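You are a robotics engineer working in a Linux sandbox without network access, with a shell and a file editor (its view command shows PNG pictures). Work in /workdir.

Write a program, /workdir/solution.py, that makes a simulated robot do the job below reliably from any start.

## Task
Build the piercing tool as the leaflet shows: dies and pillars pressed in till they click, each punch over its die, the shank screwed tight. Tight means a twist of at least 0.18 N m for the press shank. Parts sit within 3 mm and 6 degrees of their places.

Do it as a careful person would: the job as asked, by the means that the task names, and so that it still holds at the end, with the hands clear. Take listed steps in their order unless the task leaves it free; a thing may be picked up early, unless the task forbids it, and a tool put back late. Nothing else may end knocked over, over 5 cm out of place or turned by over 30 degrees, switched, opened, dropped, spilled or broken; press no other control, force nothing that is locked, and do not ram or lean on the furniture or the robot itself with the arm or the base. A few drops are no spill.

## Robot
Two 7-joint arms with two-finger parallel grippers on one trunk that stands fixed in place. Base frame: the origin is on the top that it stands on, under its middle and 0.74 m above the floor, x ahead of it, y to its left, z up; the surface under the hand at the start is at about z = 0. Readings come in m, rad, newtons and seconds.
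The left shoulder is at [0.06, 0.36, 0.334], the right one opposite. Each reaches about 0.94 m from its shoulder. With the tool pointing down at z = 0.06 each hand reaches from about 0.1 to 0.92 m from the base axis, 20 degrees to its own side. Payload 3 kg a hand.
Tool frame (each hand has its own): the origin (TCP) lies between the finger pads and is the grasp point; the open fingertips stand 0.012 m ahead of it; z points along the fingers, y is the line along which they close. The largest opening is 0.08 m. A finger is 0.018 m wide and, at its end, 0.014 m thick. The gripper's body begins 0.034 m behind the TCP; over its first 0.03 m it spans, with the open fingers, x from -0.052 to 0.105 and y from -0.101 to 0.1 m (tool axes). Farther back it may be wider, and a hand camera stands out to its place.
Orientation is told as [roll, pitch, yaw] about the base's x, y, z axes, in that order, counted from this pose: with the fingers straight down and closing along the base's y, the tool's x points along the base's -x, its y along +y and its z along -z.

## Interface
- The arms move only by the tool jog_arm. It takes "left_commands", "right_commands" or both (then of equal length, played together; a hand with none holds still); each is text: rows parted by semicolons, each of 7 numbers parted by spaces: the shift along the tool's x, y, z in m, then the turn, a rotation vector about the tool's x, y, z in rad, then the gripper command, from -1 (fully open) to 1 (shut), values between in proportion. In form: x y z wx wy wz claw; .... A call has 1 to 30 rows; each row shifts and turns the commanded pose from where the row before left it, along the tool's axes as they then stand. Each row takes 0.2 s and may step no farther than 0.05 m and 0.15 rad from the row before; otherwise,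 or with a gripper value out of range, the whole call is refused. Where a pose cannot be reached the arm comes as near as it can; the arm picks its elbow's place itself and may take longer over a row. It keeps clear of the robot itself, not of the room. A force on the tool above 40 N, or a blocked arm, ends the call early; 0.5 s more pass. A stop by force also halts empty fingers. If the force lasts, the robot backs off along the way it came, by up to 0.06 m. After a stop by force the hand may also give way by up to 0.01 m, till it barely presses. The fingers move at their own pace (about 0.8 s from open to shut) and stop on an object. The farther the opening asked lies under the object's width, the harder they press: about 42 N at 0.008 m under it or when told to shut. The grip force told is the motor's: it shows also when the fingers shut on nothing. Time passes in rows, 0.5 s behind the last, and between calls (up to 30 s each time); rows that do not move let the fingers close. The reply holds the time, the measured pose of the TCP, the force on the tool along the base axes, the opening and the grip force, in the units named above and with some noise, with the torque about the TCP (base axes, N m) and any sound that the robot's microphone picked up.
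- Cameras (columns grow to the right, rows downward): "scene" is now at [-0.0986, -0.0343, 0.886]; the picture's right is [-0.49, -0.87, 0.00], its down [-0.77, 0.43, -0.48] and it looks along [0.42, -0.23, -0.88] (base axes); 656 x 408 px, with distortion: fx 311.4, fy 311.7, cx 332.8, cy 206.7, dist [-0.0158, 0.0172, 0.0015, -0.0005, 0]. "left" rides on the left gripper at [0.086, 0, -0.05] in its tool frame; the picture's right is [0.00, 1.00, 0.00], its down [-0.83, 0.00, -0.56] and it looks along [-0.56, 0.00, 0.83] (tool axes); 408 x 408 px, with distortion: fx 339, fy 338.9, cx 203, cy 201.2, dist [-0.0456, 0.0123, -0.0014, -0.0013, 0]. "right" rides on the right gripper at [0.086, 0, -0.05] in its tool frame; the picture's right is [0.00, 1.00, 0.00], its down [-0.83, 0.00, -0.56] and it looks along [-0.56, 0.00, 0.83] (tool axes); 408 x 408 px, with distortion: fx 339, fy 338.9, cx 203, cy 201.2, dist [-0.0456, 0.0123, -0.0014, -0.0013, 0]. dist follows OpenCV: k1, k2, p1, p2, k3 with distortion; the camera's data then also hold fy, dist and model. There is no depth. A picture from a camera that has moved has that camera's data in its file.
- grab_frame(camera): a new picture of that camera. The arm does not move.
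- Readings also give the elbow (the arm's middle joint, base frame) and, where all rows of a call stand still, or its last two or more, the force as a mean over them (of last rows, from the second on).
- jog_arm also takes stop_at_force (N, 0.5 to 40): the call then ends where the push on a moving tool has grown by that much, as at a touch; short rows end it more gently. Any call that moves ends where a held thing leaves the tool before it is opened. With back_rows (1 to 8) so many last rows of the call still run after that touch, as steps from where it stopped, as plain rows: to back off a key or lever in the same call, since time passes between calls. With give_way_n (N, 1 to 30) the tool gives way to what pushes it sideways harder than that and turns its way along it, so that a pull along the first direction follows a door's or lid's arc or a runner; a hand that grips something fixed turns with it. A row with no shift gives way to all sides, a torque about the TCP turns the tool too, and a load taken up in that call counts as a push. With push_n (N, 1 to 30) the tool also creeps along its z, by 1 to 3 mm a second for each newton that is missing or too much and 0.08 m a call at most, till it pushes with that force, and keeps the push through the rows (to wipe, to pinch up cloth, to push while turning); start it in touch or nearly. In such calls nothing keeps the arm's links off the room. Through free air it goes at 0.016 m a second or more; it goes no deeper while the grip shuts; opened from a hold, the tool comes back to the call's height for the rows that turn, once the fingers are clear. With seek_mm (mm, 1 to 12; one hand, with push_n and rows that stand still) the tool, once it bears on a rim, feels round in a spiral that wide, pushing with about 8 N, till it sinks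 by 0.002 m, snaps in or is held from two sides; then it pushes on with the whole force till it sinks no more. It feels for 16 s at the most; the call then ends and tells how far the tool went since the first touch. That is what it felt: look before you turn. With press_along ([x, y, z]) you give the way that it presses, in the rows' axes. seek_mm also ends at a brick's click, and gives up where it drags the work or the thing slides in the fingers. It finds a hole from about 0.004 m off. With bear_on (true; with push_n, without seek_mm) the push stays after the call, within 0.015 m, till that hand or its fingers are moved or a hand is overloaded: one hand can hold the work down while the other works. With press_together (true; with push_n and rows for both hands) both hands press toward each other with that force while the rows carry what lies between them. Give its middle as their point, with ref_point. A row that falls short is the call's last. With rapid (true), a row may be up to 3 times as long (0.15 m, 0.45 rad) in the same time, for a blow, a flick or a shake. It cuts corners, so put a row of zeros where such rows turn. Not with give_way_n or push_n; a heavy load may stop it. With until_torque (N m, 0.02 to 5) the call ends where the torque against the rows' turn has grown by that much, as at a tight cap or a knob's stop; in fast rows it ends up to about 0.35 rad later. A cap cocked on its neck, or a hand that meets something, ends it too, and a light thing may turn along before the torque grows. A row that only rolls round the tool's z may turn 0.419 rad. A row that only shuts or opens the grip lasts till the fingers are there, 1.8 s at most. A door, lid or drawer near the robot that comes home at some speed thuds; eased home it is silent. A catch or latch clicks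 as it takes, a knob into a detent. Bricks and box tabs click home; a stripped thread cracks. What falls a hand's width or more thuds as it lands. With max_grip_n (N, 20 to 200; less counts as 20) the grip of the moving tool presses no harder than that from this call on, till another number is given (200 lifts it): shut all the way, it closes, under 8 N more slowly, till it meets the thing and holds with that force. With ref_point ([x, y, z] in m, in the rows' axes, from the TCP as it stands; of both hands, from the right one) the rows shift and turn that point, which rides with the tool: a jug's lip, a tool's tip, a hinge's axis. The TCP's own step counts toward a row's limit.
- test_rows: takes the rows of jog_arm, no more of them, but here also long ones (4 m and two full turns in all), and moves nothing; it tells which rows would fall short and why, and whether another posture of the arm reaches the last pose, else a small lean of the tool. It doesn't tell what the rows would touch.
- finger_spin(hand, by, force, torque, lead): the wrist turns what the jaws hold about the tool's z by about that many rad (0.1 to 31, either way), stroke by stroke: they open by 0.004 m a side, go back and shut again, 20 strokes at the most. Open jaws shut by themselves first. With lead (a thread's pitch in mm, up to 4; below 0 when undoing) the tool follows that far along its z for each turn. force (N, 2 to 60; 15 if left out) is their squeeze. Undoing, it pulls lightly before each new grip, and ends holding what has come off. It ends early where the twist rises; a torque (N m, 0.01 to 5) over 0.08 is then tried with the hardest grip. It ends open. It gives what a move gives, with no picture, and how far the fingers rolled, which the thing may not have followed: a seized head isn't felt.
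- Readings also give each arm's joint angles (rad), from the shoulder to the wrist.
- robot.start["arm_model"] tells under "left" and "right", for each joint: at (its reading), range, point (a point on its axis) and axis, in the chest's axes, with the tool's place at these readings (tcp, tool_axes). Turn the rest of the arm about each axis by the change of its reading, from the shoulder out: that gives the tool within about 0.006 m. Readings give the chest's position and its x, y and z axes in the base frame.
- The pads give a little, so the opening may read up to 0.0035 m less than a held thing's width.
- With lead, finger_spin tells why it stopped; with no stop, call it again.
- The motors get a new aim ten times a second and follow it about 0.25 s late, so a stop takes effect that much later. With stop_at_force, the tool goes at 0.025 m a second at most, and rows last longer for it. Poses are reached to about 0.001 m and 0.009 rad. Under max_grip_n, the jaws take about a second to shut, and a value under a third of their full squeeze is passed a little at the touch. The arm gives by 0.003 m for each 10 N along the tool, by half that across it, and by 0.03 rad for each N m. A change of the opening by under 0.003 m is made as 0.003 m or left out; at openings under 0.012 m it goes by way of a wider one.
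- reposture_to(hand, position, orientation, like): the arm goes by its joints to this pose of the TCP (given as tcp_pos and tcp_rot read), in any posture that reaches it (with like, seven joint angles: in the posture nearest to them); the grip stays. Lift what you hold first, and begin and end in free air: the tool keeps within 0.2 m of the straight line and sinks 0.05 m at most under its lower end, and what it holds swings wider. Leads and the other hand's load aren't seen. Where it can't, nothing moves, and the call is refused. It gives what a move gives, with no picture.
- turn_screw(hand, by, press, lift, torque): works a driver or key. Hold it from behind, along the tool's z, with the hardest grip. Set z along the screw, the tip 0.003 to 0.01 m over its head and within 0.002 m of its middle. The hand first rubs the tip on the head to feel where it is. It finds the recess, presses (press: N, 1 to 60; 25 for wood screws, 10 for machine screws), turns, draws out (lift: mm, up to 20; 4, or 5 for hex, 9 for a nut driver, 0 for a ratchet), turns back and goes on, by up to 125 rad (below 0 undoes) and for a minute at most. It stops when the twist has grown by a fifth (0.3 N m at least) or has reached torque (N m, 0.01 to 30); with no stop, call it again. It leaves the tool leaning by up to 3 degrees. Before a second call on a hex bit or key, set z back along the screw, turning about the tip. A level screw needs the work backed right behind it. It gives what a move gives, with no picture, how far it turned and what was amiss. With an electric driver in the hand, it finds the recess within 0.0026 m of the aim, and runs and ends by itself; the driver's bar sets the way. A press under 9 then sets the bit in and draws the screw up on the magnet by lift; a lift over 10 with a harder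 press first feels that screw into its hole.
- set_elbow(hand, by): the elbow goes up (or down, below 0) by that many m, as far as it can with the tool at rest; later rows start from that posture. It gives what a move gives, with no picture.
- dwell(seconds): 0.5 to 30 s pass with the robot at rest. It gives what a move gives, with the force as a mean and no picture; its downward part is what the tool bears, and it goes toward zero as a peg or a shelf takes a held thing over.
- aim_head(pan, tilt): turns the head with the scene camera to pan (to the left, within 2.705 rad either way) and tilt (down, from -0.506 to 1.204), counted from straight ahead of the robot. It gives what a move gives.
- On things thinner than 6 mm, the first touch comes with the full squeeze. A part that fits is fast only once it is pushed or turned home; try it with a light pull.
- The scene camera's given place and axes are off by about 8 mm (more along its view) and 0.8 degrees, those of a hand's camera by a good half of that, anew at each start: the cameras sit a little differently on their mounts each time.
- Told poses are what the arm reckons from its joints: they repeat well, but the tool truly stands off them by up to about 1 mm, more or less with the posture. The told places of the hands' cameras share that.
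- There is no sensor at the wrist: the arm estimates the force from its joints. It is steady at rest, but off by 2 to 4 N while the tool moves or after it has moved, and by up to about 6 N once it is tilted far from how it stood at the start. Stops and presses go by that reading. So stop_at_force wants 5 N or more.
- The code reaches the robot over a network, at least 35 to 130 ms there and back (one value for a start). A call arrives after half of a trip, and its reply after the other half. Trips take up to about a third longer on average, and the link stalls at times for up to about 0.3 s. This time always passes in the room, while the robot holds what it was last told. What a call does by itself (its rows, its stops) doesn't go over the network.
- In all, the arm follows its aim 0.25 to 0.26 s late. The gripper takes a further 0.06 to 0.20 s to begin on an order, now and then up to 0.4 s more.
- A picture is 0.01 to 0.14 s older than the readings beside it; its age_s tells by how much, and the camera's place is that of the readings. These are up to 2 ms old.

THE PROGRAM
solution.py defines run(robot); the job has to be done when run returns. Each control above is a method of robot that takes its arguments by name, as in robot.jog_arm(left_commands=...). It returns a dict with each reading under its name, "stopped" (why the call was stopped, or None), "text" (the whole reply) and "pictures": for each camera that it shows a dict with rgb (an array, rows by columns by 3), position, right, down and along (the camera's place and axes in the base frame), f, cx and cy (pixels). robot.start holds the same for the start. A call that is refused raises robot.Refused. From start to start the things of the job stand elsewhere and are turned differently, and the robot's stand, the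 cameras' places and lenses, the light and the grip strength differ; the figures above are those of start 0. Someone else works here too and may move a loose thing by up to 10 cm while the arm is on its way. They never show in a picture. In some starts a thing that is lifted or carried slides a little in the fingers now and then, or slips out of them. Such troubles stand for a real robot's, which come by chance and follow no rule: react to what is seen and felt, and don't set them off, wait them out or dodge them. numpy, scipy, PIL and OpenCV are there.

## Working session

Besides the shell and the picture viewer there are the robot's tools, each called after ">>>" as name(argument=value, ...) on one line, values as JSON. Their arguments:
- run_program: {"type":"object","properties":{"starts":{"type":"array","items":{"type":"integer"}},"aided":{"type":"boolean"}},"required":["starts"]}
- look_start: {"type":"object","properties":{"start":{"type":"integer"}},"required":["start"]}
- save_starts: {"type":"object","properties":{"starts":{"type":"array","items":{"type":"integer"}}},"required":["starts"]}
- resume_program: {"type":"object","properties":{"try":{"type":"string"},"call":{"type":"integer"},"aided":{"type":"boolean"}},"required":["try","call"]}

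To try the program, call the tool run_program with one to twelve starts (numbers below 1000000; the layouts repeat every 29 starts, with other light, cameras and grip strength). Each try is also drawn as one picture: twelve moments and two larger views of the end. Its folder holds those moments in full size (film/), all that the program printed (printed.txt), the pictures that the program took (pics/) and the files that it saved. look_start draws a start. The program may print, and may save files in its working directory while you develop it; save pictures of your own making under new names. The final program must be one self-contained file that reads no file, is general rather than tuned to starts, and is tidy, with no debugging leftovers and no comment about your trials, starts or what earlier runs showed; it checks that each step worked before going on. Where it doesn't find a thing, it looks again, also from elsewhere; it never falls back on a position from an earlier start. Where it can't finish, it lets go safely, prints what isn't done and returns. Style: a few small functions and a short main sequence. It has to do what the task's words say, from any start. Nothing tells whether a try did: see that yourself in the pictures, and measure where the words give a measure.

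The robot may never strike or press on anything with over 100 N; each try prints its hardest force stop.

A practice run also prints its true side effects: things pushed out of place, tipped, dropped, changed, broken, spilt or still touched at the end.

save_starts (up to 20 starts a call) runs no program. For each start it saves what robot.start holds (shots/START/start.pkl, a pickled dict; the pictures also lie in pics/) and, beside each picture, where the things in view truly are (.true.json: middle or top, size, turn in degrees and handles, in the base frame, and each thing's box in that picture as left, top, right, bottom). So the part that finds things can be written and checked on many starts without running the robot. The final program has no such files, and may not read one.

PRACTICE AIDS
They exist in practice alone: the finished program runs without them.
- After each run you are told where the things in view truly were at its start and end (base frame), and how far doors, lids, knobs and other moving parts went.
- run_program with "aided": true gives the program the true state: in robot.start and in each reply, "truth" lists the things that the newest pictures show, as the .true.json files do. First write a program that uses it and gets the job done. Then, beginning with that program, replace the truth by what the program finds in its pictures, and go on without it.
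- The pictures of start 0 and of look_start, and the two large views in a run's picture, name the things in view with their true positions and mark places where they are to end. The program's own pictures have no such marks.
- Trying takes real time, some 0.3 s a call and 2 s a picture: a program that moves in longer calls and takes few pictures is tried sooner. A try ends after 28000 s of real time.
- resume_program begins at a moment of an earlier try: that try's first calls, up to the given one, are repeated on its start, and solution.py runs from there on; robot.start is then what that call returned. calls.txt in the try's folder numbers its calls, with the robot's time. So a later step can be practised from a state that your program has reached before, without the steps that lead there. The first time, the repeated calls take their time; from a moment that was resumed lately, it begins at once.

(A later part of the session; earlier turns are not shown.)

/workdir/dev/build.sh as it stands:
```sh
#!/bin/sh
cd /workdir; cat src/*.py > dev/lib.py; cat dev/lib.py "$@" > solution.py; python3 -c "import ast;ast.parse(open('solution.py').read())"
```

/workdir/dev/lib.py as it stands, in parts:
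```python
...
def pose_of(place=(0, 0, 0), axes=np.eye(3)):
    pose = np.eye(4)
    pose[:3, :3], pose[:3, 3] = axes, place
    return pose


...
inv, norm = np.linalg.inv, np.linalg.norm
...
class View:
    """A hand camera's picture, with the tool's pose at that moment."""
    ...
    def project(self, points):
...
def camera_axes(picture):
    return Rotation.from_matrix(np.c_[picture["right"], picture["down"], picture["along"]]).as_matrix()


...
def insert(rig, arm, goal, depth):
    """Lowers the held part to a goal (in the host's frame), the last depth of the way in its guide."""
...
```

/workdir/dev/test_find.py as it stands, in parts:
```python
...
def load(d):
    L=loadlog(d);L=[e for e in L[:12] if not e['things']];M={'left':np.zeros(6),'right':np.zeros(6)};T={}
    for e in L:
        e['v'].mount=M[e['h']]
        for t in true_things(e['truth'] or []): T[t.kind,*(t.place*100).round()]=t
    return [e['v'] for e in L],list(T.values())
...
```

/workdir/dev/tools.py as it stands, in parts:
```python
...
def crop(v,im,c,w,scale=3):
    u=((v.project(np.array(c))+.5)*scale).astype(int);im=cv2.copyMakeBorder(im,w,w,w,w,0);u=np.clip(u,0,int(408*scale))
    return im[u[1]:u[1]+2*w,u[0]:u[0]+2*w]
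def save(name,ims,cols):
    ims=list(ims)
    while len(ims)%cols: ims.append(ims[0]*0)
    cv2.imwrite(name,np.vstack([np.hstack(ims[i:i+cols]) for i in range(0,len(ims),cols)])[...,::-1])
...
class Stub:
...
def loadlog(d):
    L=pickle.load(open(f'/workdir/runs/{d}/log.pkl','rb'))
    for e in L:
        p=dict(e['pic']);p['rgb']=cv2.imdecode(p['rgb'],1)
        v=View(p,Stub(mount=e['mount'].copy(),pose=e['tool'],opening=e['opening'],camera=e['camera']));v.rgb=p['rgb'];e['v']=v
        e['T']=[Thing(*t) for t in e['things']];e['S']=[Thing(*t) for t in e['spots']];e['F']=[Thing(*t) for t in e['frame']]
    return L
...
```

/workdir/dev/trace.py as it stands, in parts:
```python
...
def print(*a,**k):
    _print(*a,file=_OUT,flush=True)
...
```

```bash
cd /workdir; cp dev/lib.py tmp/lib_v042.py; for d in runs/0[2-4]*; do grep -B2 "slipped out" $d/trace.txt 2>/dev/null | grep -E "^ *#|slipped" | sed -e 's/  */ /g' -e 's/ F \[[^]]*\]//' -e 's/foot.*//' -e 's/sl0.*//' | cut -c1-60 | tr '\n' ' ' | sed "s|out |out\n|g" | sed "s|^|${d#runs/} |"; done | grep -v "^02[123]" | awk 'NF>2' | cut -c1-170; cat dev/exp_inject.py
```

```text
020_start11  #83 jog r t152 [ 507.3 -319.6 45.7] w0.0   #84 jog r t155 [ 507.1 -319.9 145.3] w0.0  !! #84 the large die slipped out
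020_start11 large die: the large die slipped out
020_start25  #136 jog l t267 [185.7 111.2 46.9] w16.8   #137 jog l t268 [185.8 110.5 97.5] w0.0  !! #137 the small die slipped out
020_start25 small die: the small die slipped out
020_start28  #260 jog l t488 [-400. 613.2 520.9] w0.0   #261 jog r t489 [407.1 221.5 169. ] w0.0  !! #261 the collar slipped out
020_start28  #540 jog l t1048 [394. 529. 44.8] w24.2   #541 jog l t1049 [393.9 529.2 90.3] w0.0  !! #541 the shank slipped out
020_start28 shank: the shank slipped out
024_start5  #353 jog r t550 [276.1 -21.8 22.7] w25.3   #354 jog r t552 [276. -21.8 46.5] w25.3  !! #354 the spring slipped out
024_start5 spring: the spring slipped out
024_start5  #529 jog l t838 [453.9 492.9 90. ] w14.7   #530 jog l t840 [454.1 492.7 187.6] w14.7  !! #530 the small punch slipped out
024_start5 small punch: the small punch slipped out
028_start12  #92 jog l t186 [ 151.1 -272.3 146.2] w22.4  !! #92 the shank slipped out
029_start2  #341 jog r t570 [111.6 165.4 139.2] w40.0   #342 rep r t573 [ 591.5 -178.8 474.2] w39.8  !! #342 the stripper slipped out
029_start2 stripper: the stripper slipped out
030_start11  #305 jog r t569 [ 550.5 -626. 40.6] w24.8   #306 jog r t571 [ 550.8 -625.7 140.1] w24.8  !! #306 the collar slipped out
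030_start11 collar: the collar slipped out
030_start11  #410 jog r t774 [ 160.3 -217. 29.8] w24.6   #411 jog r t776 [ 160.3 -217. 53.2] w24.6  !! #411 the spring slipped out
030_start11 spring: the spring slipped out
030_start2  #138 rep r t247 [426.8 247. 188.3] w16.5   #139 rep r t249 [365.5 271.5 179.8] w16.5  !! #139 the small die slipped out
030_start2 small die: the small die slipped out
031_start11  #302 jog r t562 [ 520. -546.1 40. ] w24.6   #303 jog r t565 [ 519. -546. 138.7] w24.6  !! #303 the collar slipped out
031_start11 collar: the collar slipped out
031_start2  #411 jog r t713 [311.6 5.4 29.8] w22.0   #412 jog r t714 [311.6 5.5 30. ] w7.7  !! #412 the punch plate slipped out
031_start2 punch plate: the punch plate slipped out
031_start25  #703 rep r t1393 [ 530.7 -428. 180.7] w39.9   #704 rep r t1394 [ 573.6 -522.9 223.9] w39.9  !! #704 the stripper slipped out
031_start25 stripper: the stripper slipped out
031_start25  #1376 jog l t2696 [ 560.6 -268.8 48.1] w24.9   #1377 jog l t2698 [ 560.4 -268.7 146.9] w24.9  !! #1377 the spring slipped out
031_start25 spring: the spring slipped out
031_start25  #1394 rep l t2757 [ 233.1 -401.3 152.9] w24.3  !! #1394 the spring slipped out
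031_start25 spring: the spring slipped out
032_start25  #86 jog l t180 [262.6 74.8 23. ] w22.5   #87 jog l t182 [262.6 75. 46.9] w22.5  !! #87 the large die slipped out
032_start25 large die: the large die slipped out
032_start28  #517 jog l t1114 [334.6 17.3 66. ] w14.9   #518 jog l t1116 [334.2 17.2 89.6] w14.9  !! #518 the small punch slipped out
032_start28 small punch: the small punch slipped out
033_start14  #85 jog r t163 [358. 372. 154.2] w80.0   #86 jog r t164 [357.7 372.3 164.3] w80.0  !! #86 the large die slipped out
033_start14 large die: the large die slipped out
033_start20  #88 jog l t177 [ 401.8 -264.5 144.9] w80.0 sl1.07 {'heard':  #89 jog l t178 [ 402.1 -264.2 155.1] w80.0  !! #89 the large die slipped out
033_start20 large die: the large die slipped out
033_start20  #140 jog l t265 [295.5 -55.9 144.7] w79.6   #141 jog l t266 [295.8 -55.2 154.8] w79.6  !! #141 the small die slipped out
033_start20 small die: the small die slipped out
033_start20  #194 jog l t356 [ 219.3 -137.4 206.1] w79.6   #195 jog l t357 [ 219.1 -136.7 216.8] w79.6  !! #195 the pillar slipped out
033_start20 pillar: the pillar slipped out
034_start36  #282 jog r t520 [ 316.4 -515.6 16.1] w40.2   #283 jog r t521 [ 316.4 -515.7 16.1] w24.8  !! #283 the collar slipped out
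034_start36 collar: the collar slipped out
034_start36  #299 jog r t548 [ 316.6 -514.8 39.7] w25.0   #300 jog r t551 [ 316.3 -514.4 139.8] w25.0  !! #300 the collar slipped out
034_start36 collar: the collar slipped out
034_start38  #255 jog r t473 [ 678.9 -362.4 39.9] w24.9   #256 jog r t476 [ 678.7 -362.9 139.6] w24.9  !! #256 the collar slipped out
034_start38 collar: the collar slipped out
034_start38  #384 jog r t755 [ 236.1 -515.2 26.5] w40.0   #385 jog r t756 [ 236. -515.1 26.1] w24.9  !! #385 the spring slipped out
034_start38 spring: the spring slipped out
034_start44  #259 rep r t499 [-399.7 -613.3 520.9] w34.6   #260 rep l t502 [ 219.8 -155.2 267.4] w15.8  !! #260 the pillar slipped out
034_start44 pillar: the pillar slipped out
034_start45  #319 rep l t622 [ 138.8 -101.5 222.6] w39.8  !! #319 the stripper slipped out
034_start45 stripper: the stripper slipped out
034_start45  #380 jog r t780 [ 345. -297.3 24.2] w25.2   #381 jog r t782 [ 344.2 -297.5 47.9] w25.2  !! #381 the spring slipped out
034_start45 spring: the spring slipped out
039_start33  #254 jog r t518 [260.5 -47.7 14. ] w25.0   #255 jog r t520 [260.1 -48.4 37.8] w25.0  !! #255 the collar slipped out
039_start33 collar: the collar slipped out
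039_start33  #516 jog r t1101 [214.8 169.7 63.7] w34.3   #517 jog r t1103 [213.8 170.3 63.5] w19.1  !! #517 the large punch slipped out
039_start33 large punch: the large punch slipped out
039_start66  #433 rep l t814 [384.1 829.9 462.1] w19.1   #434 rep l t816 [639.3 554.8 415.5] w19.1  !! #434 the large punch slipped out
039_start66 large punch: the large punch slipped out
042_start61  #437 jog l t809 [117.4 8. 29.5] w24.6   #438 jog l t810 [117.7 7.3 53.3] w24.6  !! #438 the spring slipped out
042_start61 spring: the spring slipped out
042_start68  #88 jog l t175 [255.1 52.8 21.4] w38.2   #89 jog l t176 [255.1 52.9 21.4] w22.6  !! #89 the large die slipped out
042_start68 large die: the large die slipped out
042_start68  #302 jog r t572 [ 591.8 -323. 17. ] w24.7   #303 jog r t574 [ 591.7 -323.1 40.3] w24.7  !! #303 the collar slipped out
042_start68 collar: the collar slipped out
042_start68  #460 jog l t902 [ 366.2 -352.6 63. ] w33.8   #461 jog l t902 [ 366.1 -352.6 63. ] w19.0  !! #461 the large punch slipped out
042_start68 large punch: the large punch slipped out
042_start95  #138 jog l t256 [ 260.9 -381.5 45.3] w17.0   #139 jog l t259 [ 262. -381.2 145. ] w17.0  !! #139 the small die slipped out
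042_start95 small die: the small die slipped out
043_start63  #307 jog r t549 [276. -21.6 23. ] w25.2   #308 jog r t551 [275.8 -21.5 46.7] w25.2  !! #308 the spring slipped out
043_start63 spring: the spring slipped out
043_start67  #278 jog r t518 [ 399.6 -498. 16. ] w24.6   #279 jog r t519 [ 399.5 -497.3 40.1] w24.6  !! #279 the collar slipped out
043_start67 collar: the collar slipped out
043_start67  #326 jog l t610 [ 411.4 -425.1 17.5] w53.9   #327 jog l t612 [ 411.3 -425.2 17.7] w39.7  !! #327 the stripper slipped out
043_start67 stripper: the stripper slipped out
043_start67  #530 jog l t1027 [ 9.8 -129. 21.9] w24.9   #531 jog l t1029 [ 10.1 -130.2 49.6] w11.9  !! #531 the shank slipped out
043_start67 shank: the shank slipped out
_DONE=set();_SHARE=float(globals().get('_SHARE',.5))
def _let_fall(rig,arm,way,tilt):
    dice=np.random.default_rng(_N[0]);up=arm.aim;print('DROP',arm.load.kind,(arm.pose@arm.load.pose)[:3,3].round(3),'way',np.round(way,3))
    row=np.r_[way@arm.aim[:3,:3],0,tilt,0];rig.jog(arm,[row]);arm.claw=-1
    load,arm.load=arm.load,None;rig.jog(arm,[row]*2+[row*[1,1,1,0,0,0]]);arm.aim=arm.pose;rig.slide(arm,pose_of(arm.pose[:3,3]+UP*.01,up[:3,:3]));arm.load=load;rig.grip(arm,0)
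def _roll(rig):
    return np.random.default_rng([len(rig.built),int(rig.built[0].place[0]*1e6)]).uniform(size=4)
def _drop1(r,rig,carry):
    u=_roll(rig);arm=carry.take.arm
    if len(rig.built) in _DONE or u[0]<_SHARE: return
    _DONE.add(len(rig.built));_let_fall(rig,arm,unit(carry.put.tool[:3,3]*[1,1,0]-arm.pose[:3,3]*[1,1,0])*.02*u[1],(-1 if arm.aim[2,0]<.3 else 1)*.06*u[2])
def _drop2(rig,arm,goal,depth):
    u=_roll(rig)
    if len(rig.built) in _DONE: return
    _DONE.add(len(rig.built));d=unit((_FROM[0]-arm.pose[:3,3])*[1,1,0]);back=.12*u[1]**1.5
    rig.slide(arm,pose_of(d*back+UP*.01)@arm.aim,stop_at_force=10);_let_fall(rig,arm,-d*back/4,(-1 if arm.aim[2,0]<.3 else 1)*.02*u[2])
_FROM=[0]
_wrap(_G,'take',_drop1,lambda rig,c:_FROM.__setitem__(0,c.part.place.copy()));_wrap(_G,'insert',None,_drop2)
_FAILS=[0];_search=search
def search(rig,kind):
    if _FAILS[0]>=2: raise Trouble('given up')
    _FAILS[0]+=1;_search(rig,kind);_FAILS[0]=0
```

```bash
cd /workdir; sh dev/build.sh; cp solution.py tmp/solution_v044.py; grep -nE "truth|open\(|pickle|debug|TODO" solution.py; wc -l solution.py; md5sum solution.py
```

```text
1766 solution.py
75bdb3f612184e025f096e8a0baaa878  solution.py
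```

>>> run_program(starts=[1000,1003,1006,1009,1012])

```text
start 1000: the program ran to its end; ended at 1379 s after 629 calls; force stops 1, the hardest at 40 N; side effects: none; picture: runs/044_start1000/film.png
truly, at the start (base frame, m): die shoe middle [0.352, 0.358, 0.01], turned -114.0 degrees; stripper collar middle [0.23, 0.227, 0.006], turned 138.0 degrees; blue die spring middle [0.152, 0.2, 0.014], turned 15.0 degrees; stripper collar middle [0.137, 0.003, 0.006], turned -88.0 degrees; blue die spring middle [0.504, 0.199, 0.014], turned 14.0 degrees; large piercing punch middle [0.685, 0.336, 0.031], turned -24.0 degrees; small piercing punch middle [0.471, 0.457, 0.031], turned 20.0 degrees; black stripper plate middle [0.356, 0.147, 0.005], turned 101.0 degrees; orange punch plate middle [0.238, 0.033, 0.018], turned -42.0 degrees; guide pillar middle [0.587, 0.385, 0.052], turned -134.0 degrees; guide pillar middle [0.551, 0.348, 0.052], turned -134.0 degrees; large die button middle [0.403, 0.247, 0.01], turned -130.0 degrees; small die button middle [0.633, 0.482, 0.01], turned 138.0 degrees; press shank middle [0.32, 0.497, 0.018], turned -115.0 degrees; piercing tool leaflet middle [0.556, 0.021, 0.133], turned -136.0 degrees; reducer leaflet middle [0.888, -0.04, 0.133], turned 45.0 degrees
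truly, at the end (base frame, m): die shoe middle [0.349, 0.359, 0.01], turned -117.0 degrees; black stripper plate middle [0.349, 0.359, 0.037], turned -117.0 degrees; orange punch plate middle [0.349, 0.359, 0.088], turned -117.0 degrees; press shank middle [0.349, 0.359, 0.114], turned -28.0 degrees
The tool is built: the dies and pillars have clicked, the rest is seated, and the shank is tight.

start 1003: the program ran to its end; ended at 1219 s after 567 calls; force stops 1, the hardest at 40 N; side effects: none; picture: runs/044_start1003/film.png
truly, at the start (base frame, m): die shoe middle [0.379, -0.198, 0.01], turned 156.0 degrees; stripper collar middle [0.489, -0.571, 0.006], turned -115.0 degrees; blue die spring middle [0.505, -0.315, 0.014], turned -119.0 degrees; stripper collar middle [0.273, -0.242, 0.006], turned 26.0 degrees; blue die spring middle [0.332, -0.38, 0.014], turned 106.0 degrees; large piercing punch middle [0.291, -0.008, 0.031], turned -85.0 degrees; small piercing punch middle [0.114, 0.046, 0.031], turned -131.0 degrees; black stripper plate middle [0.21, -0.317, 0.005], turned 177.0 degrees; orange punch plate middle [0.618, -0.338, 0.018], turned 78.0 degrees; guide pillar middle [0.16, -0.013, 0.052], turned -50.0 degrees; guide pillar middle [0.193, -0.053, 0.052], turned -50.0 degrees; large die button middle [0.1, -0.141, 0.01], turned -123.0 degrees; small die button middle [0.323, -0.28, 0.01], turned -115.0 degrees; press shank middle [0.228, 0.046, 0.018], turned 136.0 degrees; piercing tool leaflet middle [0.53, -0.005, 0.133], turned -37.0 degrees; pillar and punch holder middle [0.21, -0.073, 0.012], turned -50.0 degrees
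truly, at the end (base frame, m): die shoe middle [0.379, -0.199, 0.01], turned 157.0 degrees; blue die spring middle [0.331, -0.177, 0.056], turned 101.0 degrees; blue die spring middle [0.427, -0.22, 0.056], turned 69.0 degrees; large piercing punch middle [0.394, -0.205, 0.065], turned -33.0 degrees; small piercing punch middle [0.364, -0.192, 0.065], turned 160.0 degrees; black stripper plate middle [0.379, -0.199, 0.037], turned 157.0 degrees; orange punch plate middle [0.379, -0.199, 0.088], turned 157.0 degrees; guide pillar middle [0.331, -0.178, 0.051], turned 112.0 degrees; guide pillar middle [0.427, -0.219, 0.051], turned 52.0 degrees; large die button middle [0.394, -0.205, 0.019], turned -51.0 degrees; small die button middle [0.364, -0.192, 0.019], turned -128.0 degrees; press shank middle [0.379, -0.199, 0.114], turned 121.0 degrees
stripper: the stripper can't be made out in the fingers
The tool is built: the dies and pillars have clicked, the rest is seated, and the shank is tight.

start 1006: the program ran to its end; ended at 1464 s after 794 calls; force stops 1, the hardest at 40 N; side effects: none; picture: runs/044_start1006/film.png
truly, at the start (base frame, m): die shoe middle [0.298, -0.31, 0.01], turned -159.0 degrees; stripper collar middle [0.566, -0.277, 0.006], turned 153.0 degrees; blue die spring middle [0.358, -0.139, 0.014], turned -153.0 degrees; stripper collar middle [0.546, -0.547, 0.006], turned 77.0 degrees; blue die spring middle [0.422, -0.347, 0.014], turned -64.0 degrees; large piercing punch middle [0.179, -0.292, 0.031], turned -54.0 degrees; small piercing punch middle [0.403, -0.399, 0.031], turned -164.0 degrees; black stripper plate middle [0.702, -0.332, 0.005], turned -44.0 degrees; orange punch plate middle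 [0.502, -0.395, 0.018], turned -138.0 degrees; guide pillar middle [0.124, -0.062, 0.052], turned -20.0 degrees; guide pillar middle [0.172, -0.08, 0.052], turned -20.0 degrees; large die button middle [0.434, -0.251, 0.01], turned -62.0 degrees; small die button middle [0.298, -0.016, 0.01], turned 56.0 degrees; press shank middle [0.127, -0.201, 0.018], turned 15.0 degrees; piercing tool leaflet middle [0.557, -0.027, 0.133], turned -42.0 degrees; reducer leaflet middle [0.605, 0.323, 0.133], turned 135.0 degrees
truly, at the end (base frame, m): die shoe middle [0.298, -0.31, 0.01], turned -159.0 degrees; large piercing punch middle [0.313, -0.304, 0.065], turned -13.0 degrees; small piercing punch middle [0.283, -0.316, 0.065], turned 113.0 degrees; black stripper plate middle [0.298, -0.31, 0.037], turned -159.0 degrees; orange punch plate middle [0.298, -0.31, 0.088], turned -159.0 degrees; guide pillar middle [0.249, -0.329, 0.051], turned 21.0 degrees; guide pillar middle [0.346, -0.292, 0.051], turned 36.0 degrees; press shank middle [0.359, -0.451, 0.018], turned -153.0 degrees
shank: the shank slipped out
shank: the shank is nowhere to be seen
shank: the shank is nowhere to be seen
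shank: the shank is nowhere to be seen
shank: the shank is nowhere to be seen
Stopped, since the shank could not be built in. Not done: shank

start 1009: the program ran to its end; ended at 1191 s after 539 calls; force stops 1, the hardest at 40 N; side effects: none; picture: runs/044_start1009/film.png
truly, at the start (base frame, m): die shoe middle [0.403, 0.186, 0.01], turned -31.0 degrees; stripper collar middle [0.309, -0.09, 0.006], turned -130.0 degrees; blue die spring middle [0.236, 0.19, 0.014], turned 179.0 degrees; stripper collar middle [0.201, 0.281, 0.006], turned -115.0 degrees; blue die spring middle [0.267, 0.326, 0.014], turned 84.0 degrees; large piercing punch middle [0.498, 0.478, 0.031], turned -100.0 degrees; small piercing punch middle [0.346, 0.48, 0.031], turned -121.0 degrees; black stripper plate middle [0.163, 0.104, 0.005], turned -123.0 degrees; orange punch plate middle [0.298, 0.042, 0.018], turned 29.0 degrees; guide pillar middle [0.558, 0.444, 0.052], turned -133.0 degrees; guide pillar middle [0.522, 0.406, 0.052], turned -133.0 degrees; large die button middle [0.295, 0.162, 0.01], turned -177.0 degrees; small die button middle [0.587, 0.217, 0.01], turned -61.0 degrees; press shank middle [0.667, 0.321, 0.018], turned 151.0 degrees; piercing tool leaflet middle [0.62, 0.038, 0.133], turned -135.0 degrees; pillar and punch holder middle [0.505, 0.387, 0.012], turned -133.0 degrees
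truly, at the end (base frame, m): die shoe middle [0.403, 0.186, 0.01], turned -31.0 degrees; blue die spring middle [0.359, 0.213, 0.056], turned 151.0 degrees; blue die spring middle [0.448, 0.159, 0.056], turned 8.0 degrees; large piercing punch middle [0.389, 0.194, 0.065], turned -143.0 degrees; black stripper plate middle [0.403, 0.186, 0.037], turned -31.0 degrees; orange punch plate middle [0.403, 0.186, 0.088], turned -30.0 degrees; guide pillar middle [0.359, 0.213, 0.051], turned 149.0 degrees; guide pillar middle [0.448, 0.16, 0.051], turned 179.0 degrees; press shank middle [0.403, 0.186, 0.114], turned 80.0 degrees
shank: the shank slipped out
The tool is built: the dies and pillars have clicked, the rest is seated, and the shank is tight.

start 1012: the program ran to its end; ended at 1309 s after 552 calls; force stops 2, the hardest at 40 N; side effects: none; picture: runs/044_start1012/film.png
truly, at the start (base frame, m): die shoe middle [0.332, 0.233, 0.01], turned -135.0 degrees; stripper collar middle [0.243, 0.301, 0.006], turned 81.0 degrees; blue die spring middle [0.315, 0.374, 0.014], turned -28.0 degrees; stripper collar middle [0.35, 0.136, 0.006], turned 87.0 degrees; blue die spring middle [0.222, 0.108, 0.014], turned -115.0 degrees; large piercing punch middle [0.531, 0.493, 0.031], turned -53.0 degrees; small piercing punch middle [0.688, 0.335, 0.031], turned -29.0 degrees; black stripper plate middle [0.134, 0.185, 0.005], turned -140.0 degrees; orange punch plate middle [0.19, 0.01, 0.018], turned -52.0 degrees; guide pillar middle [0.535, 0.303, 0.052], turned -123.0 degrees; guide pillar middle [0.507, 0.26, 0.052], turned -123.0 degrees; large die button middle [0.48, 0.487, 0.01], turned 139.0 degrees; small die button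 middle [0.444, 0.318, 0.01], turned -133.0 degrees; press shank middle [0.639, 0.224, 0.018], turned -9.0 degrees; piercing tool leaflet middle [0.48, -0.022, 0.133], turned -136.0 degrees; pillar and punch holder middle [0.493, 0.238, 0.012], turned -123.0 degrees
truly, at the end (base frame, m): die shoe middle [0.333, 0.233, 0.01], turned -135.0 degrees; blue die spring middle [0.369, 0.269, 0.056], turned 169.0 degrees; large piercing punch middle [0.344, 0.244, 0.065], turned -170.0 degrees; black stripper plate middle [0.333, 0.233, 0.037], turned -135.0 degrees; orange punch plate middle [0.332, 0.232, 0.088], turned -134.0 degrees; guide pillar middle [0.296, 0.196, 0.051], turned 56.0 degrees; guide pillar middle [0.369, 0.269, 0.051], turned 15.0 degrees; press shank middle [0.332, 0.232, 0.114], turned -167.0 degrees
The tool is built: the dies and pillars have clicked, the rest is seated, and the shank is tight.
```

```bash
cd /workdir; ls runs/044_start1006 runs/044_start1006/film; ls runs/044_start1006/pics | wc -l; ls runs/044_start1006/pics | tail -70 | head -12; grep -n grab runs/044_start1006/calls.txt | wc -l; cat dev/tools.py
```

```text
runs/044_start1006:
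calls.txt
film
film.png
pics
printed.txt
solution.py

runs/044_start1006/film:
00_0s.png
01_36s.png
02_108s.png
03_161s.png
04_230s.png
05_358s.png
06_494s.png
07_755s.png
08_887s.png
09_1040s.png
10_1281s.png
11_1464s.png
330
722_right.json
722_right.png
725_right.json
725_right.png
728_right.json
728_right.png
732_left.json
732_left.png
735_left.json
735_left.png
738_left.json
738_left.png
162
import sys,pickle,json,glob,time; sys.path[:0]=['/workdir/dev','/workdir/tmp']
from lib import *
import lib
N={'die shoe':'shoe','black stripper plate':'stripper','blue die spring':'spring','orange punch plate':'punch plate','stripper collar':'collar','pillar and punch holder':'holder','guide pillar':'pillar','large die button':'large die','small die button':'small die','large piercing punch':'large punch','small piercing punch':'small punch','press shank':'shank'}
def overlay(v,things,scale=3,others=None):
    im=cv2.resize(v.rgb if hasattr(v,'rgb') else v.image.astype(np.uint8),None,fx=scale,fy=scale,interpolation=cv2.INTER_CUBIC)
    for t in things:
        p,_=edges(t,v.eye,things if others is None else others)
        if len(p):
            for u in v.project(apply(t.pose,p)):
                if np.abs(u).max()<2000: cv2.circle(im,tuple(np.round(((u+.5)*scale-.5)*4).astype(int)),4,(255,0,255),-1,cv2.LINE_AA,2)
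    return im
def crop(v,im,c,w,scale=3):
    u=((v.project(np.array(c))+.5)*scale).astype(int);im=cv2.copyMakeBorder(im,w,w,w,w,0);u=np.clip(u,0,int(408*scale))
    return im[u[1]:u[1]+2*w,u[0]:u[0]+2*w]
def save(name,ims,cols):
    ims=list(ims)
    while len(ims)%cols: ims.append(ims[0]*0)
    cv2.imwrite(name,np.vstack([np.hstack(ims[i:i+cols]) for i in range(0,len(ims),cols)])[...,::-1])
def true_things(truth):
    out=[]
    for t in truth:
        P=pose_of(t['centre'][:2]+[t['foot_top_z'][0]],rot_z(np.radians(t['yaw'])))
        if t['name'] in N and t['tilt']<5: out.append(Thing(N[t['name']],P))
    return out

class Stub:
    def __init__(s,**k): s.__dict__.update(k)
OFFSET=np.array([0,-.0423,-.0908])
def mkview(pic,tool,opening,mount):
    v=View(pic,Stub(mount=mount,pose=tool,opening=opening,camera=inv(pose_of(-OFFSET))));v.rgb=pic['rgb'];return v
def survey(s):
    d=pickle.load(open(f'/workdir/runs/007_start{s}/survey.pkl','rb'));M={'left':np.zeros(6),'right':np.zeros(6)};V=[]
    for w in d['views']:
        h,r=w['h'],w['read']
        V.append(mkview(w['pic'],pose_of(r[h+'_tcp_pos'],Rotation.from_euler('xyz',r[h+'_tcp_rot']).as_matrix()@DOWN),r[h+'_gripper_width'],M[h]))
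    return V,M,d['truth']
FRAME=[Thing("mast foot", np.eye(4)), Thing("mast", pose_of((-0.007, 0, 0.11), rot_y(-0.2)))]+[Thing(k,pose_of((.06,y,0))) for y in(.36,-.36) for k in('arm base','flange')]
KINDS=[k for k in list(SHAPES)[:12] if k!='pillar']
def loadlog(d):
    L=pickle.load(open(f'/workdir/runs/{d}/log.pkl','rb'))
    for e in L:
        p=dict(e['pic']);p['rgb']=cv2.imdecode(p['rgb'],1)
        v=View(p,Stub(mount=e['mount'].copy(),pose=e['tool'],opening=e['opening'],camera=e['camera']));v.rgb=p['rgb'];e['v']=v
        e['T']=[Thing(*t) for t in e['things']];e['S']=[Thing(*t) for t in e['spots']];e['F']=[Thing(*t) for t in e['frame']]
    return L
def show(d,ids,out,cols=3,w=200,scale=3,centre=None):
    L=loadlog(d);ims=[]
    for i in ids:
        e=L[i];v=e['v'];im=overlay(v,e['S'] or e['T'],scale)
        im=crop(v,im,apply(e['tool'],[0,0,.015]) if centre is None else centre,w,scale) if w else im
        ims.append(cv2.putText(np.ascontiguousarray(im),str(i),(3,16),0,.6,(255,255,0),2))
    save(out,ims,cols)
np.set_printoptions(suppress=True,linewidth=200,precision=4)
def loadstate(folder,key):
    st=pickle.loads(pickle.load(open(f'/workdir/runs/{folder}/states.pkl','rb'))[key]);rig=Rig.__new__(Rig)
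    rig.things=[Thing(*t) for t in st['things']];rig.frame=[Thing(*t) for t in st['frame']];rig.built=[rig.things[i] for i in st['built']];vars(rig).update(st['rest']);rig.arms=[];rig.tried=[];rig.barred=[];rig.doubted=[];rig.dice=np.random.default_rng(0);rig.last=st['last']
    for d in st['arms']:
        a=Arm.__new__(Arm);vars(a).update(d);a.load=a.load and Thing(*a.load);rig.arms.append(a)
    return rig
```

View /workdir/runs/044_start1006/film.png

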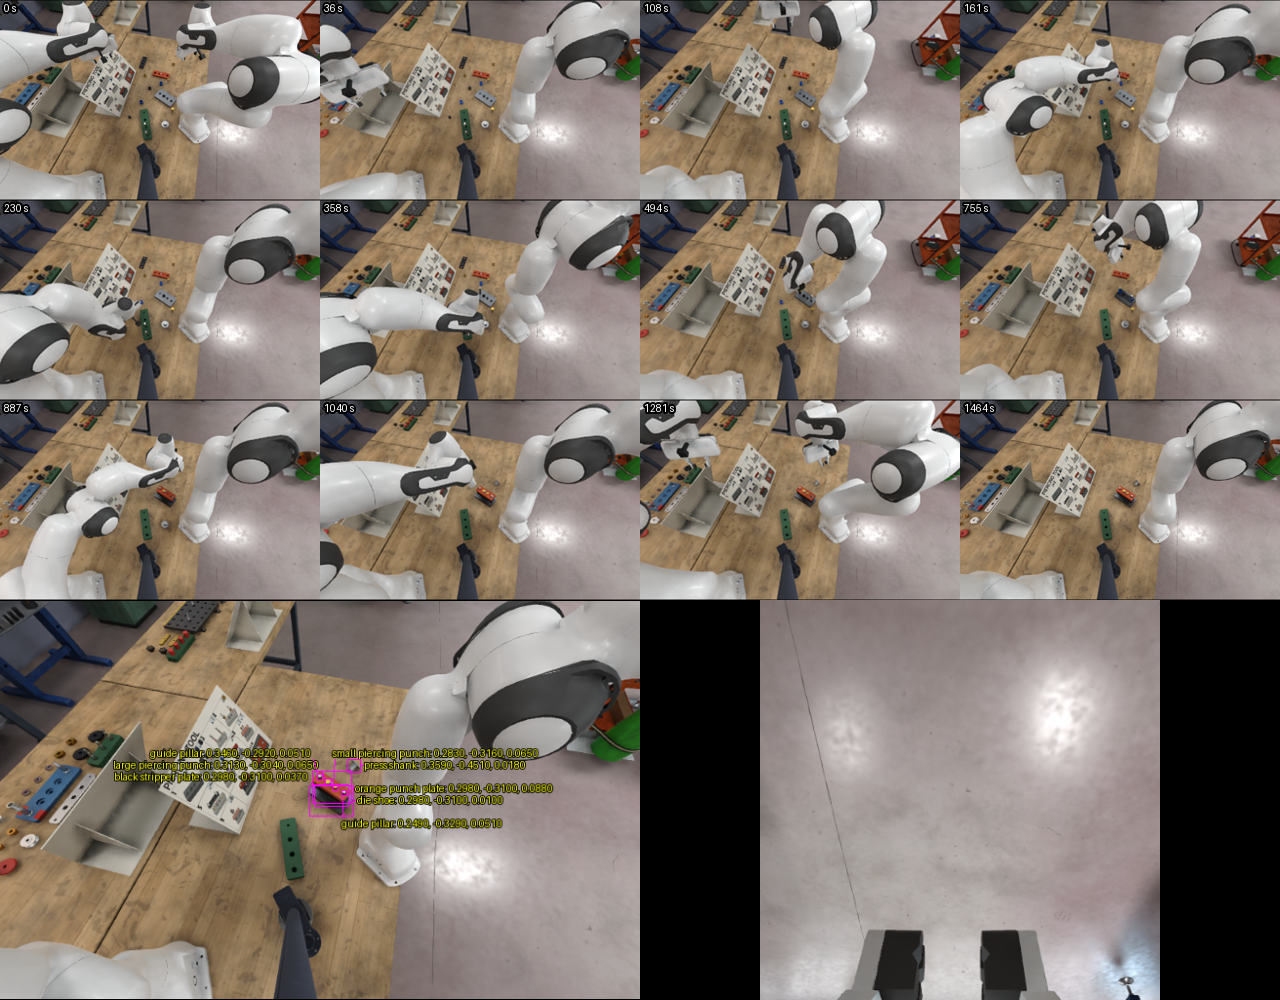

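```bash
cd /workdir; cat runs/044_start1006/pics/722_right.json | head -c 900; echo; cat >> dev/tools.py <<'EOF'
def loadpics(d):
    "views of a plain run, from its pics folder"
    out=[]
    for f in sorted(glob.glob(f'/workdir/runs/{d}/pics/*_[lr]*.json')):
        if 'true' in f: continue
        p=json.load(open(f));p['rgb']=cv2.imread(f[:-4]+'png')[...,::-1].copy()
        cam=pose_of(p['position'],camera_axes(p));rel=pose_of((.086,0,-.05),Rotation.from_matrix(np.c_[[0,1,0],[-.83,0,-.56],[-.56,0,.83]]).as_matrix())
        v=View(p,Stub(mount=np.zeros(6),pose=cam@inv(rel),opening=.03,camera=rel));v.rgb=p['rgb'];v.name=f.split('/')[-1][:-5];out.append(v)
    return out
EOF
python3 - <<'EOF'
import sys;sys.path.insert(0,'/workdir/dev')
from tools import *
V=loadpics('044_start1006');c=np.array([.359,-.451,.018]);ims=[]
for v in V:
    u=v.project(c)
    if int(v.name[:3])>500 and (abs(u-204)<180).all() and len(ims)<12:
        im=cv2.resize(v.rgb,None,fx=3,fy=3,interpolation=cv2.INTER_CUBIC);im=np.ascontiguousarray(crop(v,im,c,110));ims.append(cv2.putText(im,v.name,(3,16),0,.5,(255,255,0),1));print(v.name,v.eye)
save('/workdir/tmp/a.png',ims,6)
EOF
sed -n '490,530p' runs/044_start1006/calls.txt | awk '{printf "%s:%s ",$1,substr($4,1,4)}'
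```

```text
{"position": [0.4245, -0.3146, 0.4202], "right": [-1.0, 0.0008, 0.0043], "down": [0.0008, 1.0, -0.0018], "along": [-0.0043, -0.0018, -1.0], "f": 339.0, "cx": 203.0, "cy": 201.2, "fy": 338.9, "dist": [-0.0456, 0.0123, -0.0014, -0.0013, 0], "model": "radial", "age_s": 0.032}
524_left [ 0.3046 -0.1758  0.2333]
565_left [ 0.3263 -0.1321  0.3281]
568_left [ 0.3339 -0.0854  0.2769]
571_left [ 0.321  -0.1706  0.2824]
574_left [ 0.3182 -0.2971  0.4201]
577_left [ 0.387  -0.2244  0.4203]
585_left [ 0.3384 -0.4265  0.4201]
608_right [ 0.3564 -0.5286  0.4802]
622_right [ 0.3573 -0.2489  0.4805]
641_right [ 0.3207 -0.1696  0.2824]
644_right [ 0.3029 -0.3323  0.4205]
647_right [ 0.2939 -0.4309  0.4203]
490:repo 491:repo 492:repo 493:repo 494:repo 495:repo 496:dwel 497:grab 498:jog_ 499:dwel 500:grab 501:jog_ 502:jog_ 503:fing 504:jog_ 505:fing 506:jog_ 507:repo 508:dwel 509:grab 510:repo 511:dwel 512:grab 513:repo 514:dwel 515:grab 516:repo 517:dwel 518:grab 519:repo 520:dwel 521:grab 522:repo 523:dwel 524:grab 525:repo 526:repo 527:dwel 528:grab 529:repo 530:dwel 
```

View /workdir/tmp/a.png

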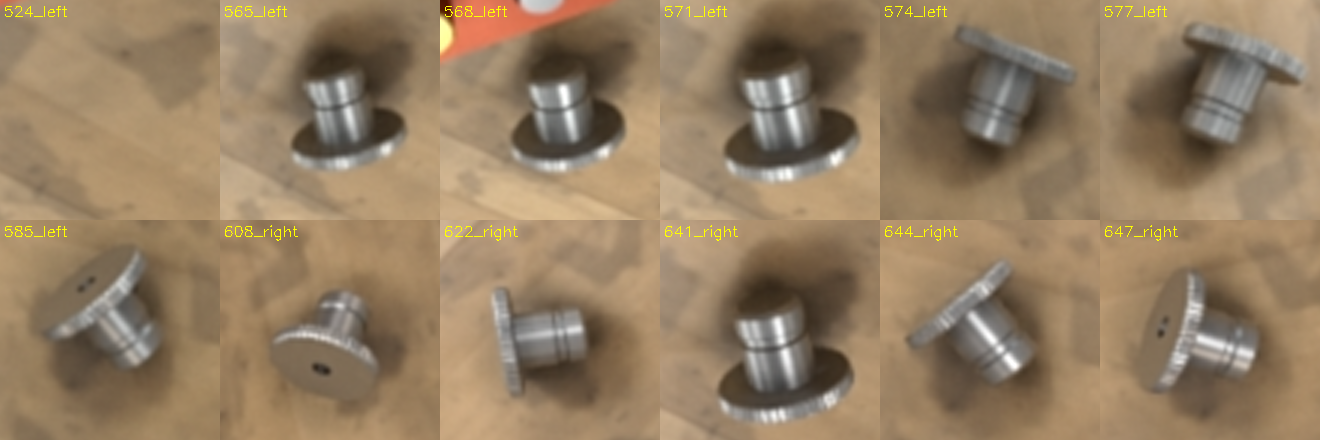

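```bash
cd /workdir; sed -n '470,575p' runs/044_start1006/calls.txt | awk '{printf "%s:%s:%s ",$1,int($2),substr($4,1,3)}'; echo; python3 - <<'EOF'
import sys;sys.path.insert(0,'/workdir/dev')
from tools import *
V=[v for v in loadpics('044_start1006') if 480<int(v.name[:3])<566]
print([v.name for v in V])
V=V[:3]+V[-9:]
save('/workdir/tmp/a.png',[cv2.putText(cv2.resize(v.rgb,(220,220),interpolation=cv2.INTER_AREA),v.name,(3,16),0,.5,(255,255,0),1) for v in V],6)
EOF
```

```text
470:935:rep 471:937:dwe 472:937:gra 473:939:jog 474:941:rep 475:943:rep 476:944:rep 477:945:dwe 478:945:gra 479:947:jog 480:949:dwe 481:949:gra 482:951:jog 483:953:jog 484:954:jog 485:957:jog 486:960:rep 487:962:rep 488:964:rep 489:967:rep 490:969:rep 491:971:rep 492:974:rep 493:977:rep 494:979:rep 495:981:rep 496:982:dwe 497:982:gra 498:985:jog 499:986:dwe 500:986:gra 501:989:jog 502:992:jog 503:1000:fin 504:1003:jog 505:1007:fin 506:1008:jog 507:1010:rep 508:1011:dwe 509:1011:gra 510:1016:rep 511:1018:dwe 512:1018:gra 513:1020:rep 514:1021:dwe 515:1021:gra 516:1024:rep 517:1025:dwe 518:1025:gra 519:1031:rep 520:1032:dwe 521:1032:gra 522:1034:rep 523:1035:dwe 524:1035:gra 525:1039:rep 526:1043:rep 527:1044:dwe 528:1044:gra 529:1047:rep 530:1048:dwe 531:1048:gra 532:1051:rep 533:1054:rep 534:1055:dwe 535:1055:gra 536:1057:rep 537:1058:dwe 538:1058:gra 539:1060:rep 540:1061:dwe 541:1061:gra 542:1064:rep 543:1065:dwe 544:1065:gra 545:1066:rep 546:1068:dwe 547:1068:gra 548:1070:rep 549:1071:dwe 550:1071:gra 551:1074:rep 552:1076:rep 553:1077:dwe 554:1077:gra 555:1079:rep 556:1080:dwe 557:1081:gra 558:1083:rep 559:1086:rep 560:1089:rep 561:1092:rep 562:1094:rep 563:1095:dwe 564:1096:gra 565:1098:rep 566:1100:dwe 567:1100:gra 568:1101:rep 569:1103:dwe 570:1103:gra 571:1106:rep 572:1107:dwe 573:1107:gra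 574:1116:rep 575:1118:rep 
['483_left', '492_left', '497_left', '500_left', '510_left', '513_left', '524_left', '530_left', '533_left', '549_left', '553_left', '562_left', '565_left']
```

View /workdir/tmp/a.png

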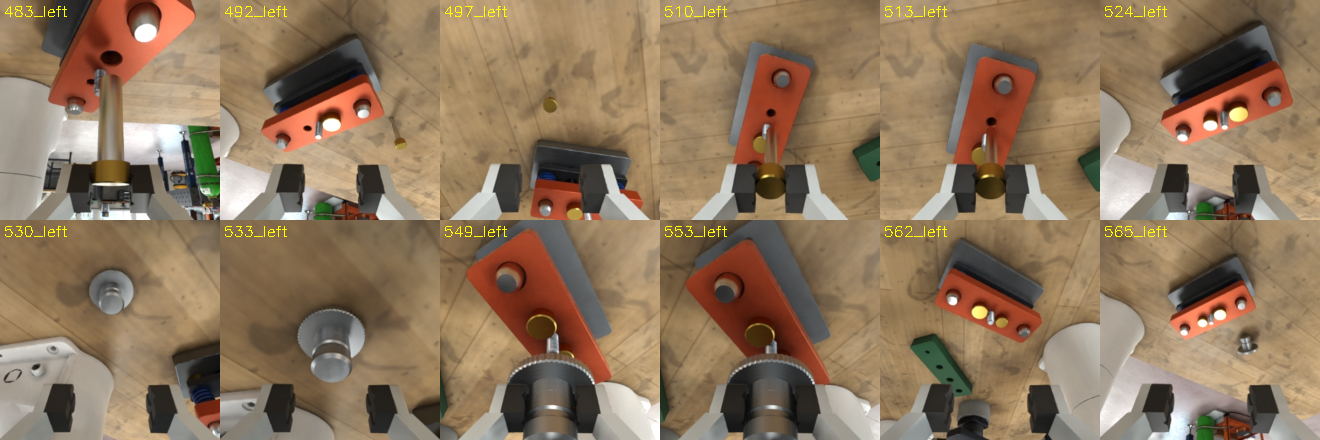

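```bash
cd /workdir; for d in 043_start69 043_start65; do sed -n '/== shank/,$p' runs/$d/trace.txt | grep -A12 -m1 "spot.*shank.*" >/dev/null; sed -n '/== shank/,$p' runs/$d/trace.txt | grep -B9 -A3 -m1 " fin " | sed -e 's/  */ /g' | cut -c1-170; done; python3 - <<'EOF'
import sys;sys.path.insert(0,'/workdir/dev')
from tools import *
V=[v for v in loadpics('044_start1006') if v.name[:3] in('549','553')]
L=[e for e in loadlog('043_start69') if e['load'] and e['load'][0]=='shank']
for v in V: print(v.tool)
print(L[-1]['tool'])
save('/workdir/tmp/a.png',[v.rgb for v in V]+[L[-1]['v'].rgb],3)
EOF
```

```text
 #536 rep r t1045 [ 373.7 -509. 166.2] F [ 2.7 1.3 -1.7] w24.5 foot [ 378.7 -510.5 145.5] sl0.12 
 #537 rep r t1046 [ 285.9 -498.8 146. ] F [ 2. 0. -1.4] w24.5 foot [ 285.8 -498.9 124.7] sl0.03 
 spot v81 shank 0.60 [-0.9 -0.1 0.7 1. -7.1 0. ]
 spot v81 shank 0.62 [-1.2 -0.1 0.9 1.3 -8. 0. ]
 spot v81 shank 0.62 [-1.5 -0.1 1.1 0.5 -5.9 0. ]
 spot v81 shank 0.62 [-1.5 -0.1 1.1 0.4 -5.9 0. ]
 spot v81 punch plate 0.70 [-1.2 0.4 -0.1 0. 0. -1.6]
 #540 jog r t1050 [ 285.5 -499. 130.6] F [ 3.4 0.2 -0.1] w24.5 foot [ 285.6 -499. 109.3] sl0.06 
 #541 jog r t1052 [ 285.2 -499.1 122.5] F [ 2.7 0. -1.2] w24.5 foot [ 285.3 -499.1 101.2] sl0.07 
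 #542 fin r t1059 [ 285. -499.6 123.1] F [-0.1 -0.3 1.4] w38.7 foot [ 285. -499.6 101.8] sl0.01 {'fingers rolled': 1.204, 'strokes': 2, 'q': [-2.43, -0.4, 1.65, 2.69, -2.
 #543 jog r t1063 [ 285. -499.9 122.9] F [ 2.6 0.5 -0.8] w38.7 foot [ 285.2 -499.8 101.6] sl0.08 
 #544 fin r t1070 [ 285.5 -499.1 123.6] F [1.2 1.1 0.1] w38.7 foot [ 285.6 -499. 102.3] sl-0.00 {'fingers rolled': 1.204, 'strokes': 2, 'q': [-2.42, -0.41, 1.63, 2.7, -2.
 #545 jog r t1074 [ 284.9 -499.6 121.5] F [ 1. -0.2 0.1] w38.7 foot [ 285. -499.5 100.2] sl0.08 
 #501 rep l t971 [ 250.5 -190. 173.2] F [-0.1 0.1 -2.7] w24.4 foot [ 251.6 -189.9 151.9] sl0.95 
 #502 rep l t972 [ 356.2 -190.3 146.6] F [-1. 0.1 -1.5] w24.4 foot [ 356.5 -190.1 125.3] sl1.13 
 spot v80 shank 0.62 [-0.4 -0.1 0.2 -0.2 -3.4 0. ]
 spot v80 shank 0.62 [-0.5 -0.1 0.2 -0.3 -5.3 0. ]
 spot v80 shank 0.62 [-0.6 -0.1 0.3 -0.2 -3.2 0. ]
 spot v80 shank 0.62 [-0.6 -0.1 0.3 -0. -1.9 0. ]
 spot v80 punch plate 0.63 [-0.1 0.2 0.3 0. 0. 2. ]
 #505 jog l t976 [ 356.1 -190.5 130.8] F [ 1. 0.9 -1.2] w24.4 foot [ 356.5 -190.2 109.5] sl1.13 
 #506 jog l t979 [ 355.8 -189.7 122.3] F [ 0.9 -0.3 -1.1] w24.4 foot [ 356.2 -189.4 101. ] sl1.11 
 #507 fin l t986 [ 355.8 -190. 122.4] F [-0.1 -0.4 0. ] w38.5 foot [ 356.2 -190.2 101.1] sl1.02 {'fingers rolled': 1.204, 'strokes': 2, 'q': [0.33, 0.71, 0.82, 1.89, -0.6
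 #508 jog l t989 [ 355.9 -190.1 122.4] F [-0.2 0.2 1.1] w38.5 foot [ 356.2 -189.8 101.1] sl1.11 
 #509 fin l t997 [ 355.9 -189.7 122.1] F [-0.6 1.3 -0.1] w38.5 foot [ 356.3 -189.8 100.8] sl1.02 {'fingers rolled': 1.204, 'strokes': 2, 'q': [0.33, 0.71, 0.81, 1.89, -0.
 #510 jog l t1001 [ 355.9 -189.6 122.5] F [0.1 1.5 0.6] w38.5 foot [ 356.2 -189.3 101.2] sl1.11 
[[ 0.9879 -0.1549 -0.0053  0.2979]
 [-0.1549 -0.9879 -0.0029 -0.3088]
 [-0.0048  0.0037 -1.      0.1486]
 [ 0.      0.      0.      1.    ]]
[[ 0.9866 -0.1631 -0.0052  0.3033]
 [-0.1632 -0.9866 -0.0027 -0.3109]
 [-0.0047  0.0035 -1.      0.1476]
 [ 0.      0.      0.      1.    ]]
[[ 0.9927  0.1203  0.0023  0.2858]
 [ 0.1203 -0.9927 -0.0027 -0.4987]
 [ 0.002   0.003  -1.      0.1465]
 [ 0.      0.      0.      1.    ]]
```

View /workdir/tmp/a.png

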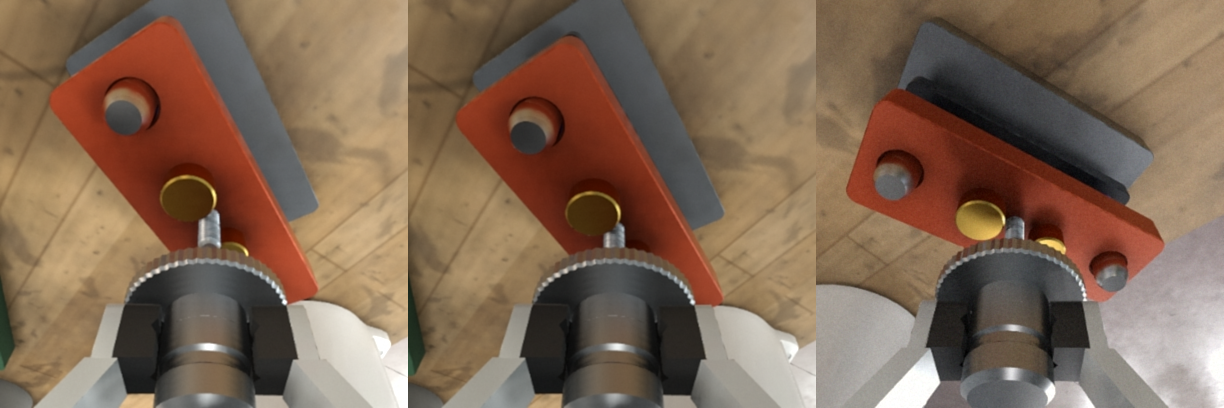

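```bash
cd /workdir; sh dev/build.sh dev/trace.py
```

```text
(no output)
```

>>> run_program(starts=[1006], aided=true)

```text
start 1006: the program ran to its end; ended at 1698 s after 740 calls; force stops 0; side effects: none; picture: runs/045_start1006/film.png
truly, at the start (base frame, m): die shoe middle [0.298, -0.31, 0.01], turned -159.0 degrees; stripper collar middle [0.566, -0.277, 0.006], turned 153.0 degrees; blue die spring middle [0.358, -0.139, 0.014], turned -153.0 degrees; stripper collar middle [0.546, -0.547, 0.006], turned 77.0 degrees; blue die spring middle [0.422, -0.347, 0.014], turned -64.0 degrees; large piercing punch middle [0.179, -0.292, 0.031], turned -54.0 degrees; small piercing punch middle [0.403, -0.399, 0.031], turned -164.0 degrees; black stripper plate middle [0.702, -0.332, 0.005], turned -44.0 degrees; orange punch plate middle [0.502, -0.395, 0.018], turned -138.0 degrees; guide pillar middle [0.124, -0.062, 0.052], turned -20.0 degrees; guide pillar middle [0.172, -0.08, 0.052], turned -20.0 degrees; large die button middle [0.434, -0.251, 0.01], turned -62.0 degrees; small die button middle [0.298, -0.016, 0.01], turned 56.0 degrees; press shank middle [0.127, -0.201, 0.018], turned 15.0 degrees; piercing tool leaflet middle [0.557, -0.027, 0.133], turned -42.0 degrees; reducer leaflet middle [0.605, 0.323, 0.133], turned 135.0 degrees
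truly, at the end (base frame, m): die shoe middle [0.298, -0.31, 0.01], turned -159.0 degrees; large piercing punch middle [0.313, -0.304, 0.065], turned -14.0 degrees; black stripper plate middle [0.298, -0.31, 0.037], turned -159.0 degrees; orange punch plate middle [0.298, -0.31, 0.088], turned -159.0 degrees; guide pillar middle [0.249, -0.329, 0.051], turned 21.0 degrees; guide pillar middle [0.346, -0.292, 0.051], turned -159.0 degrees; press shank middle [0.298, -0.31, 0.114], turned -59.0 degrees
```

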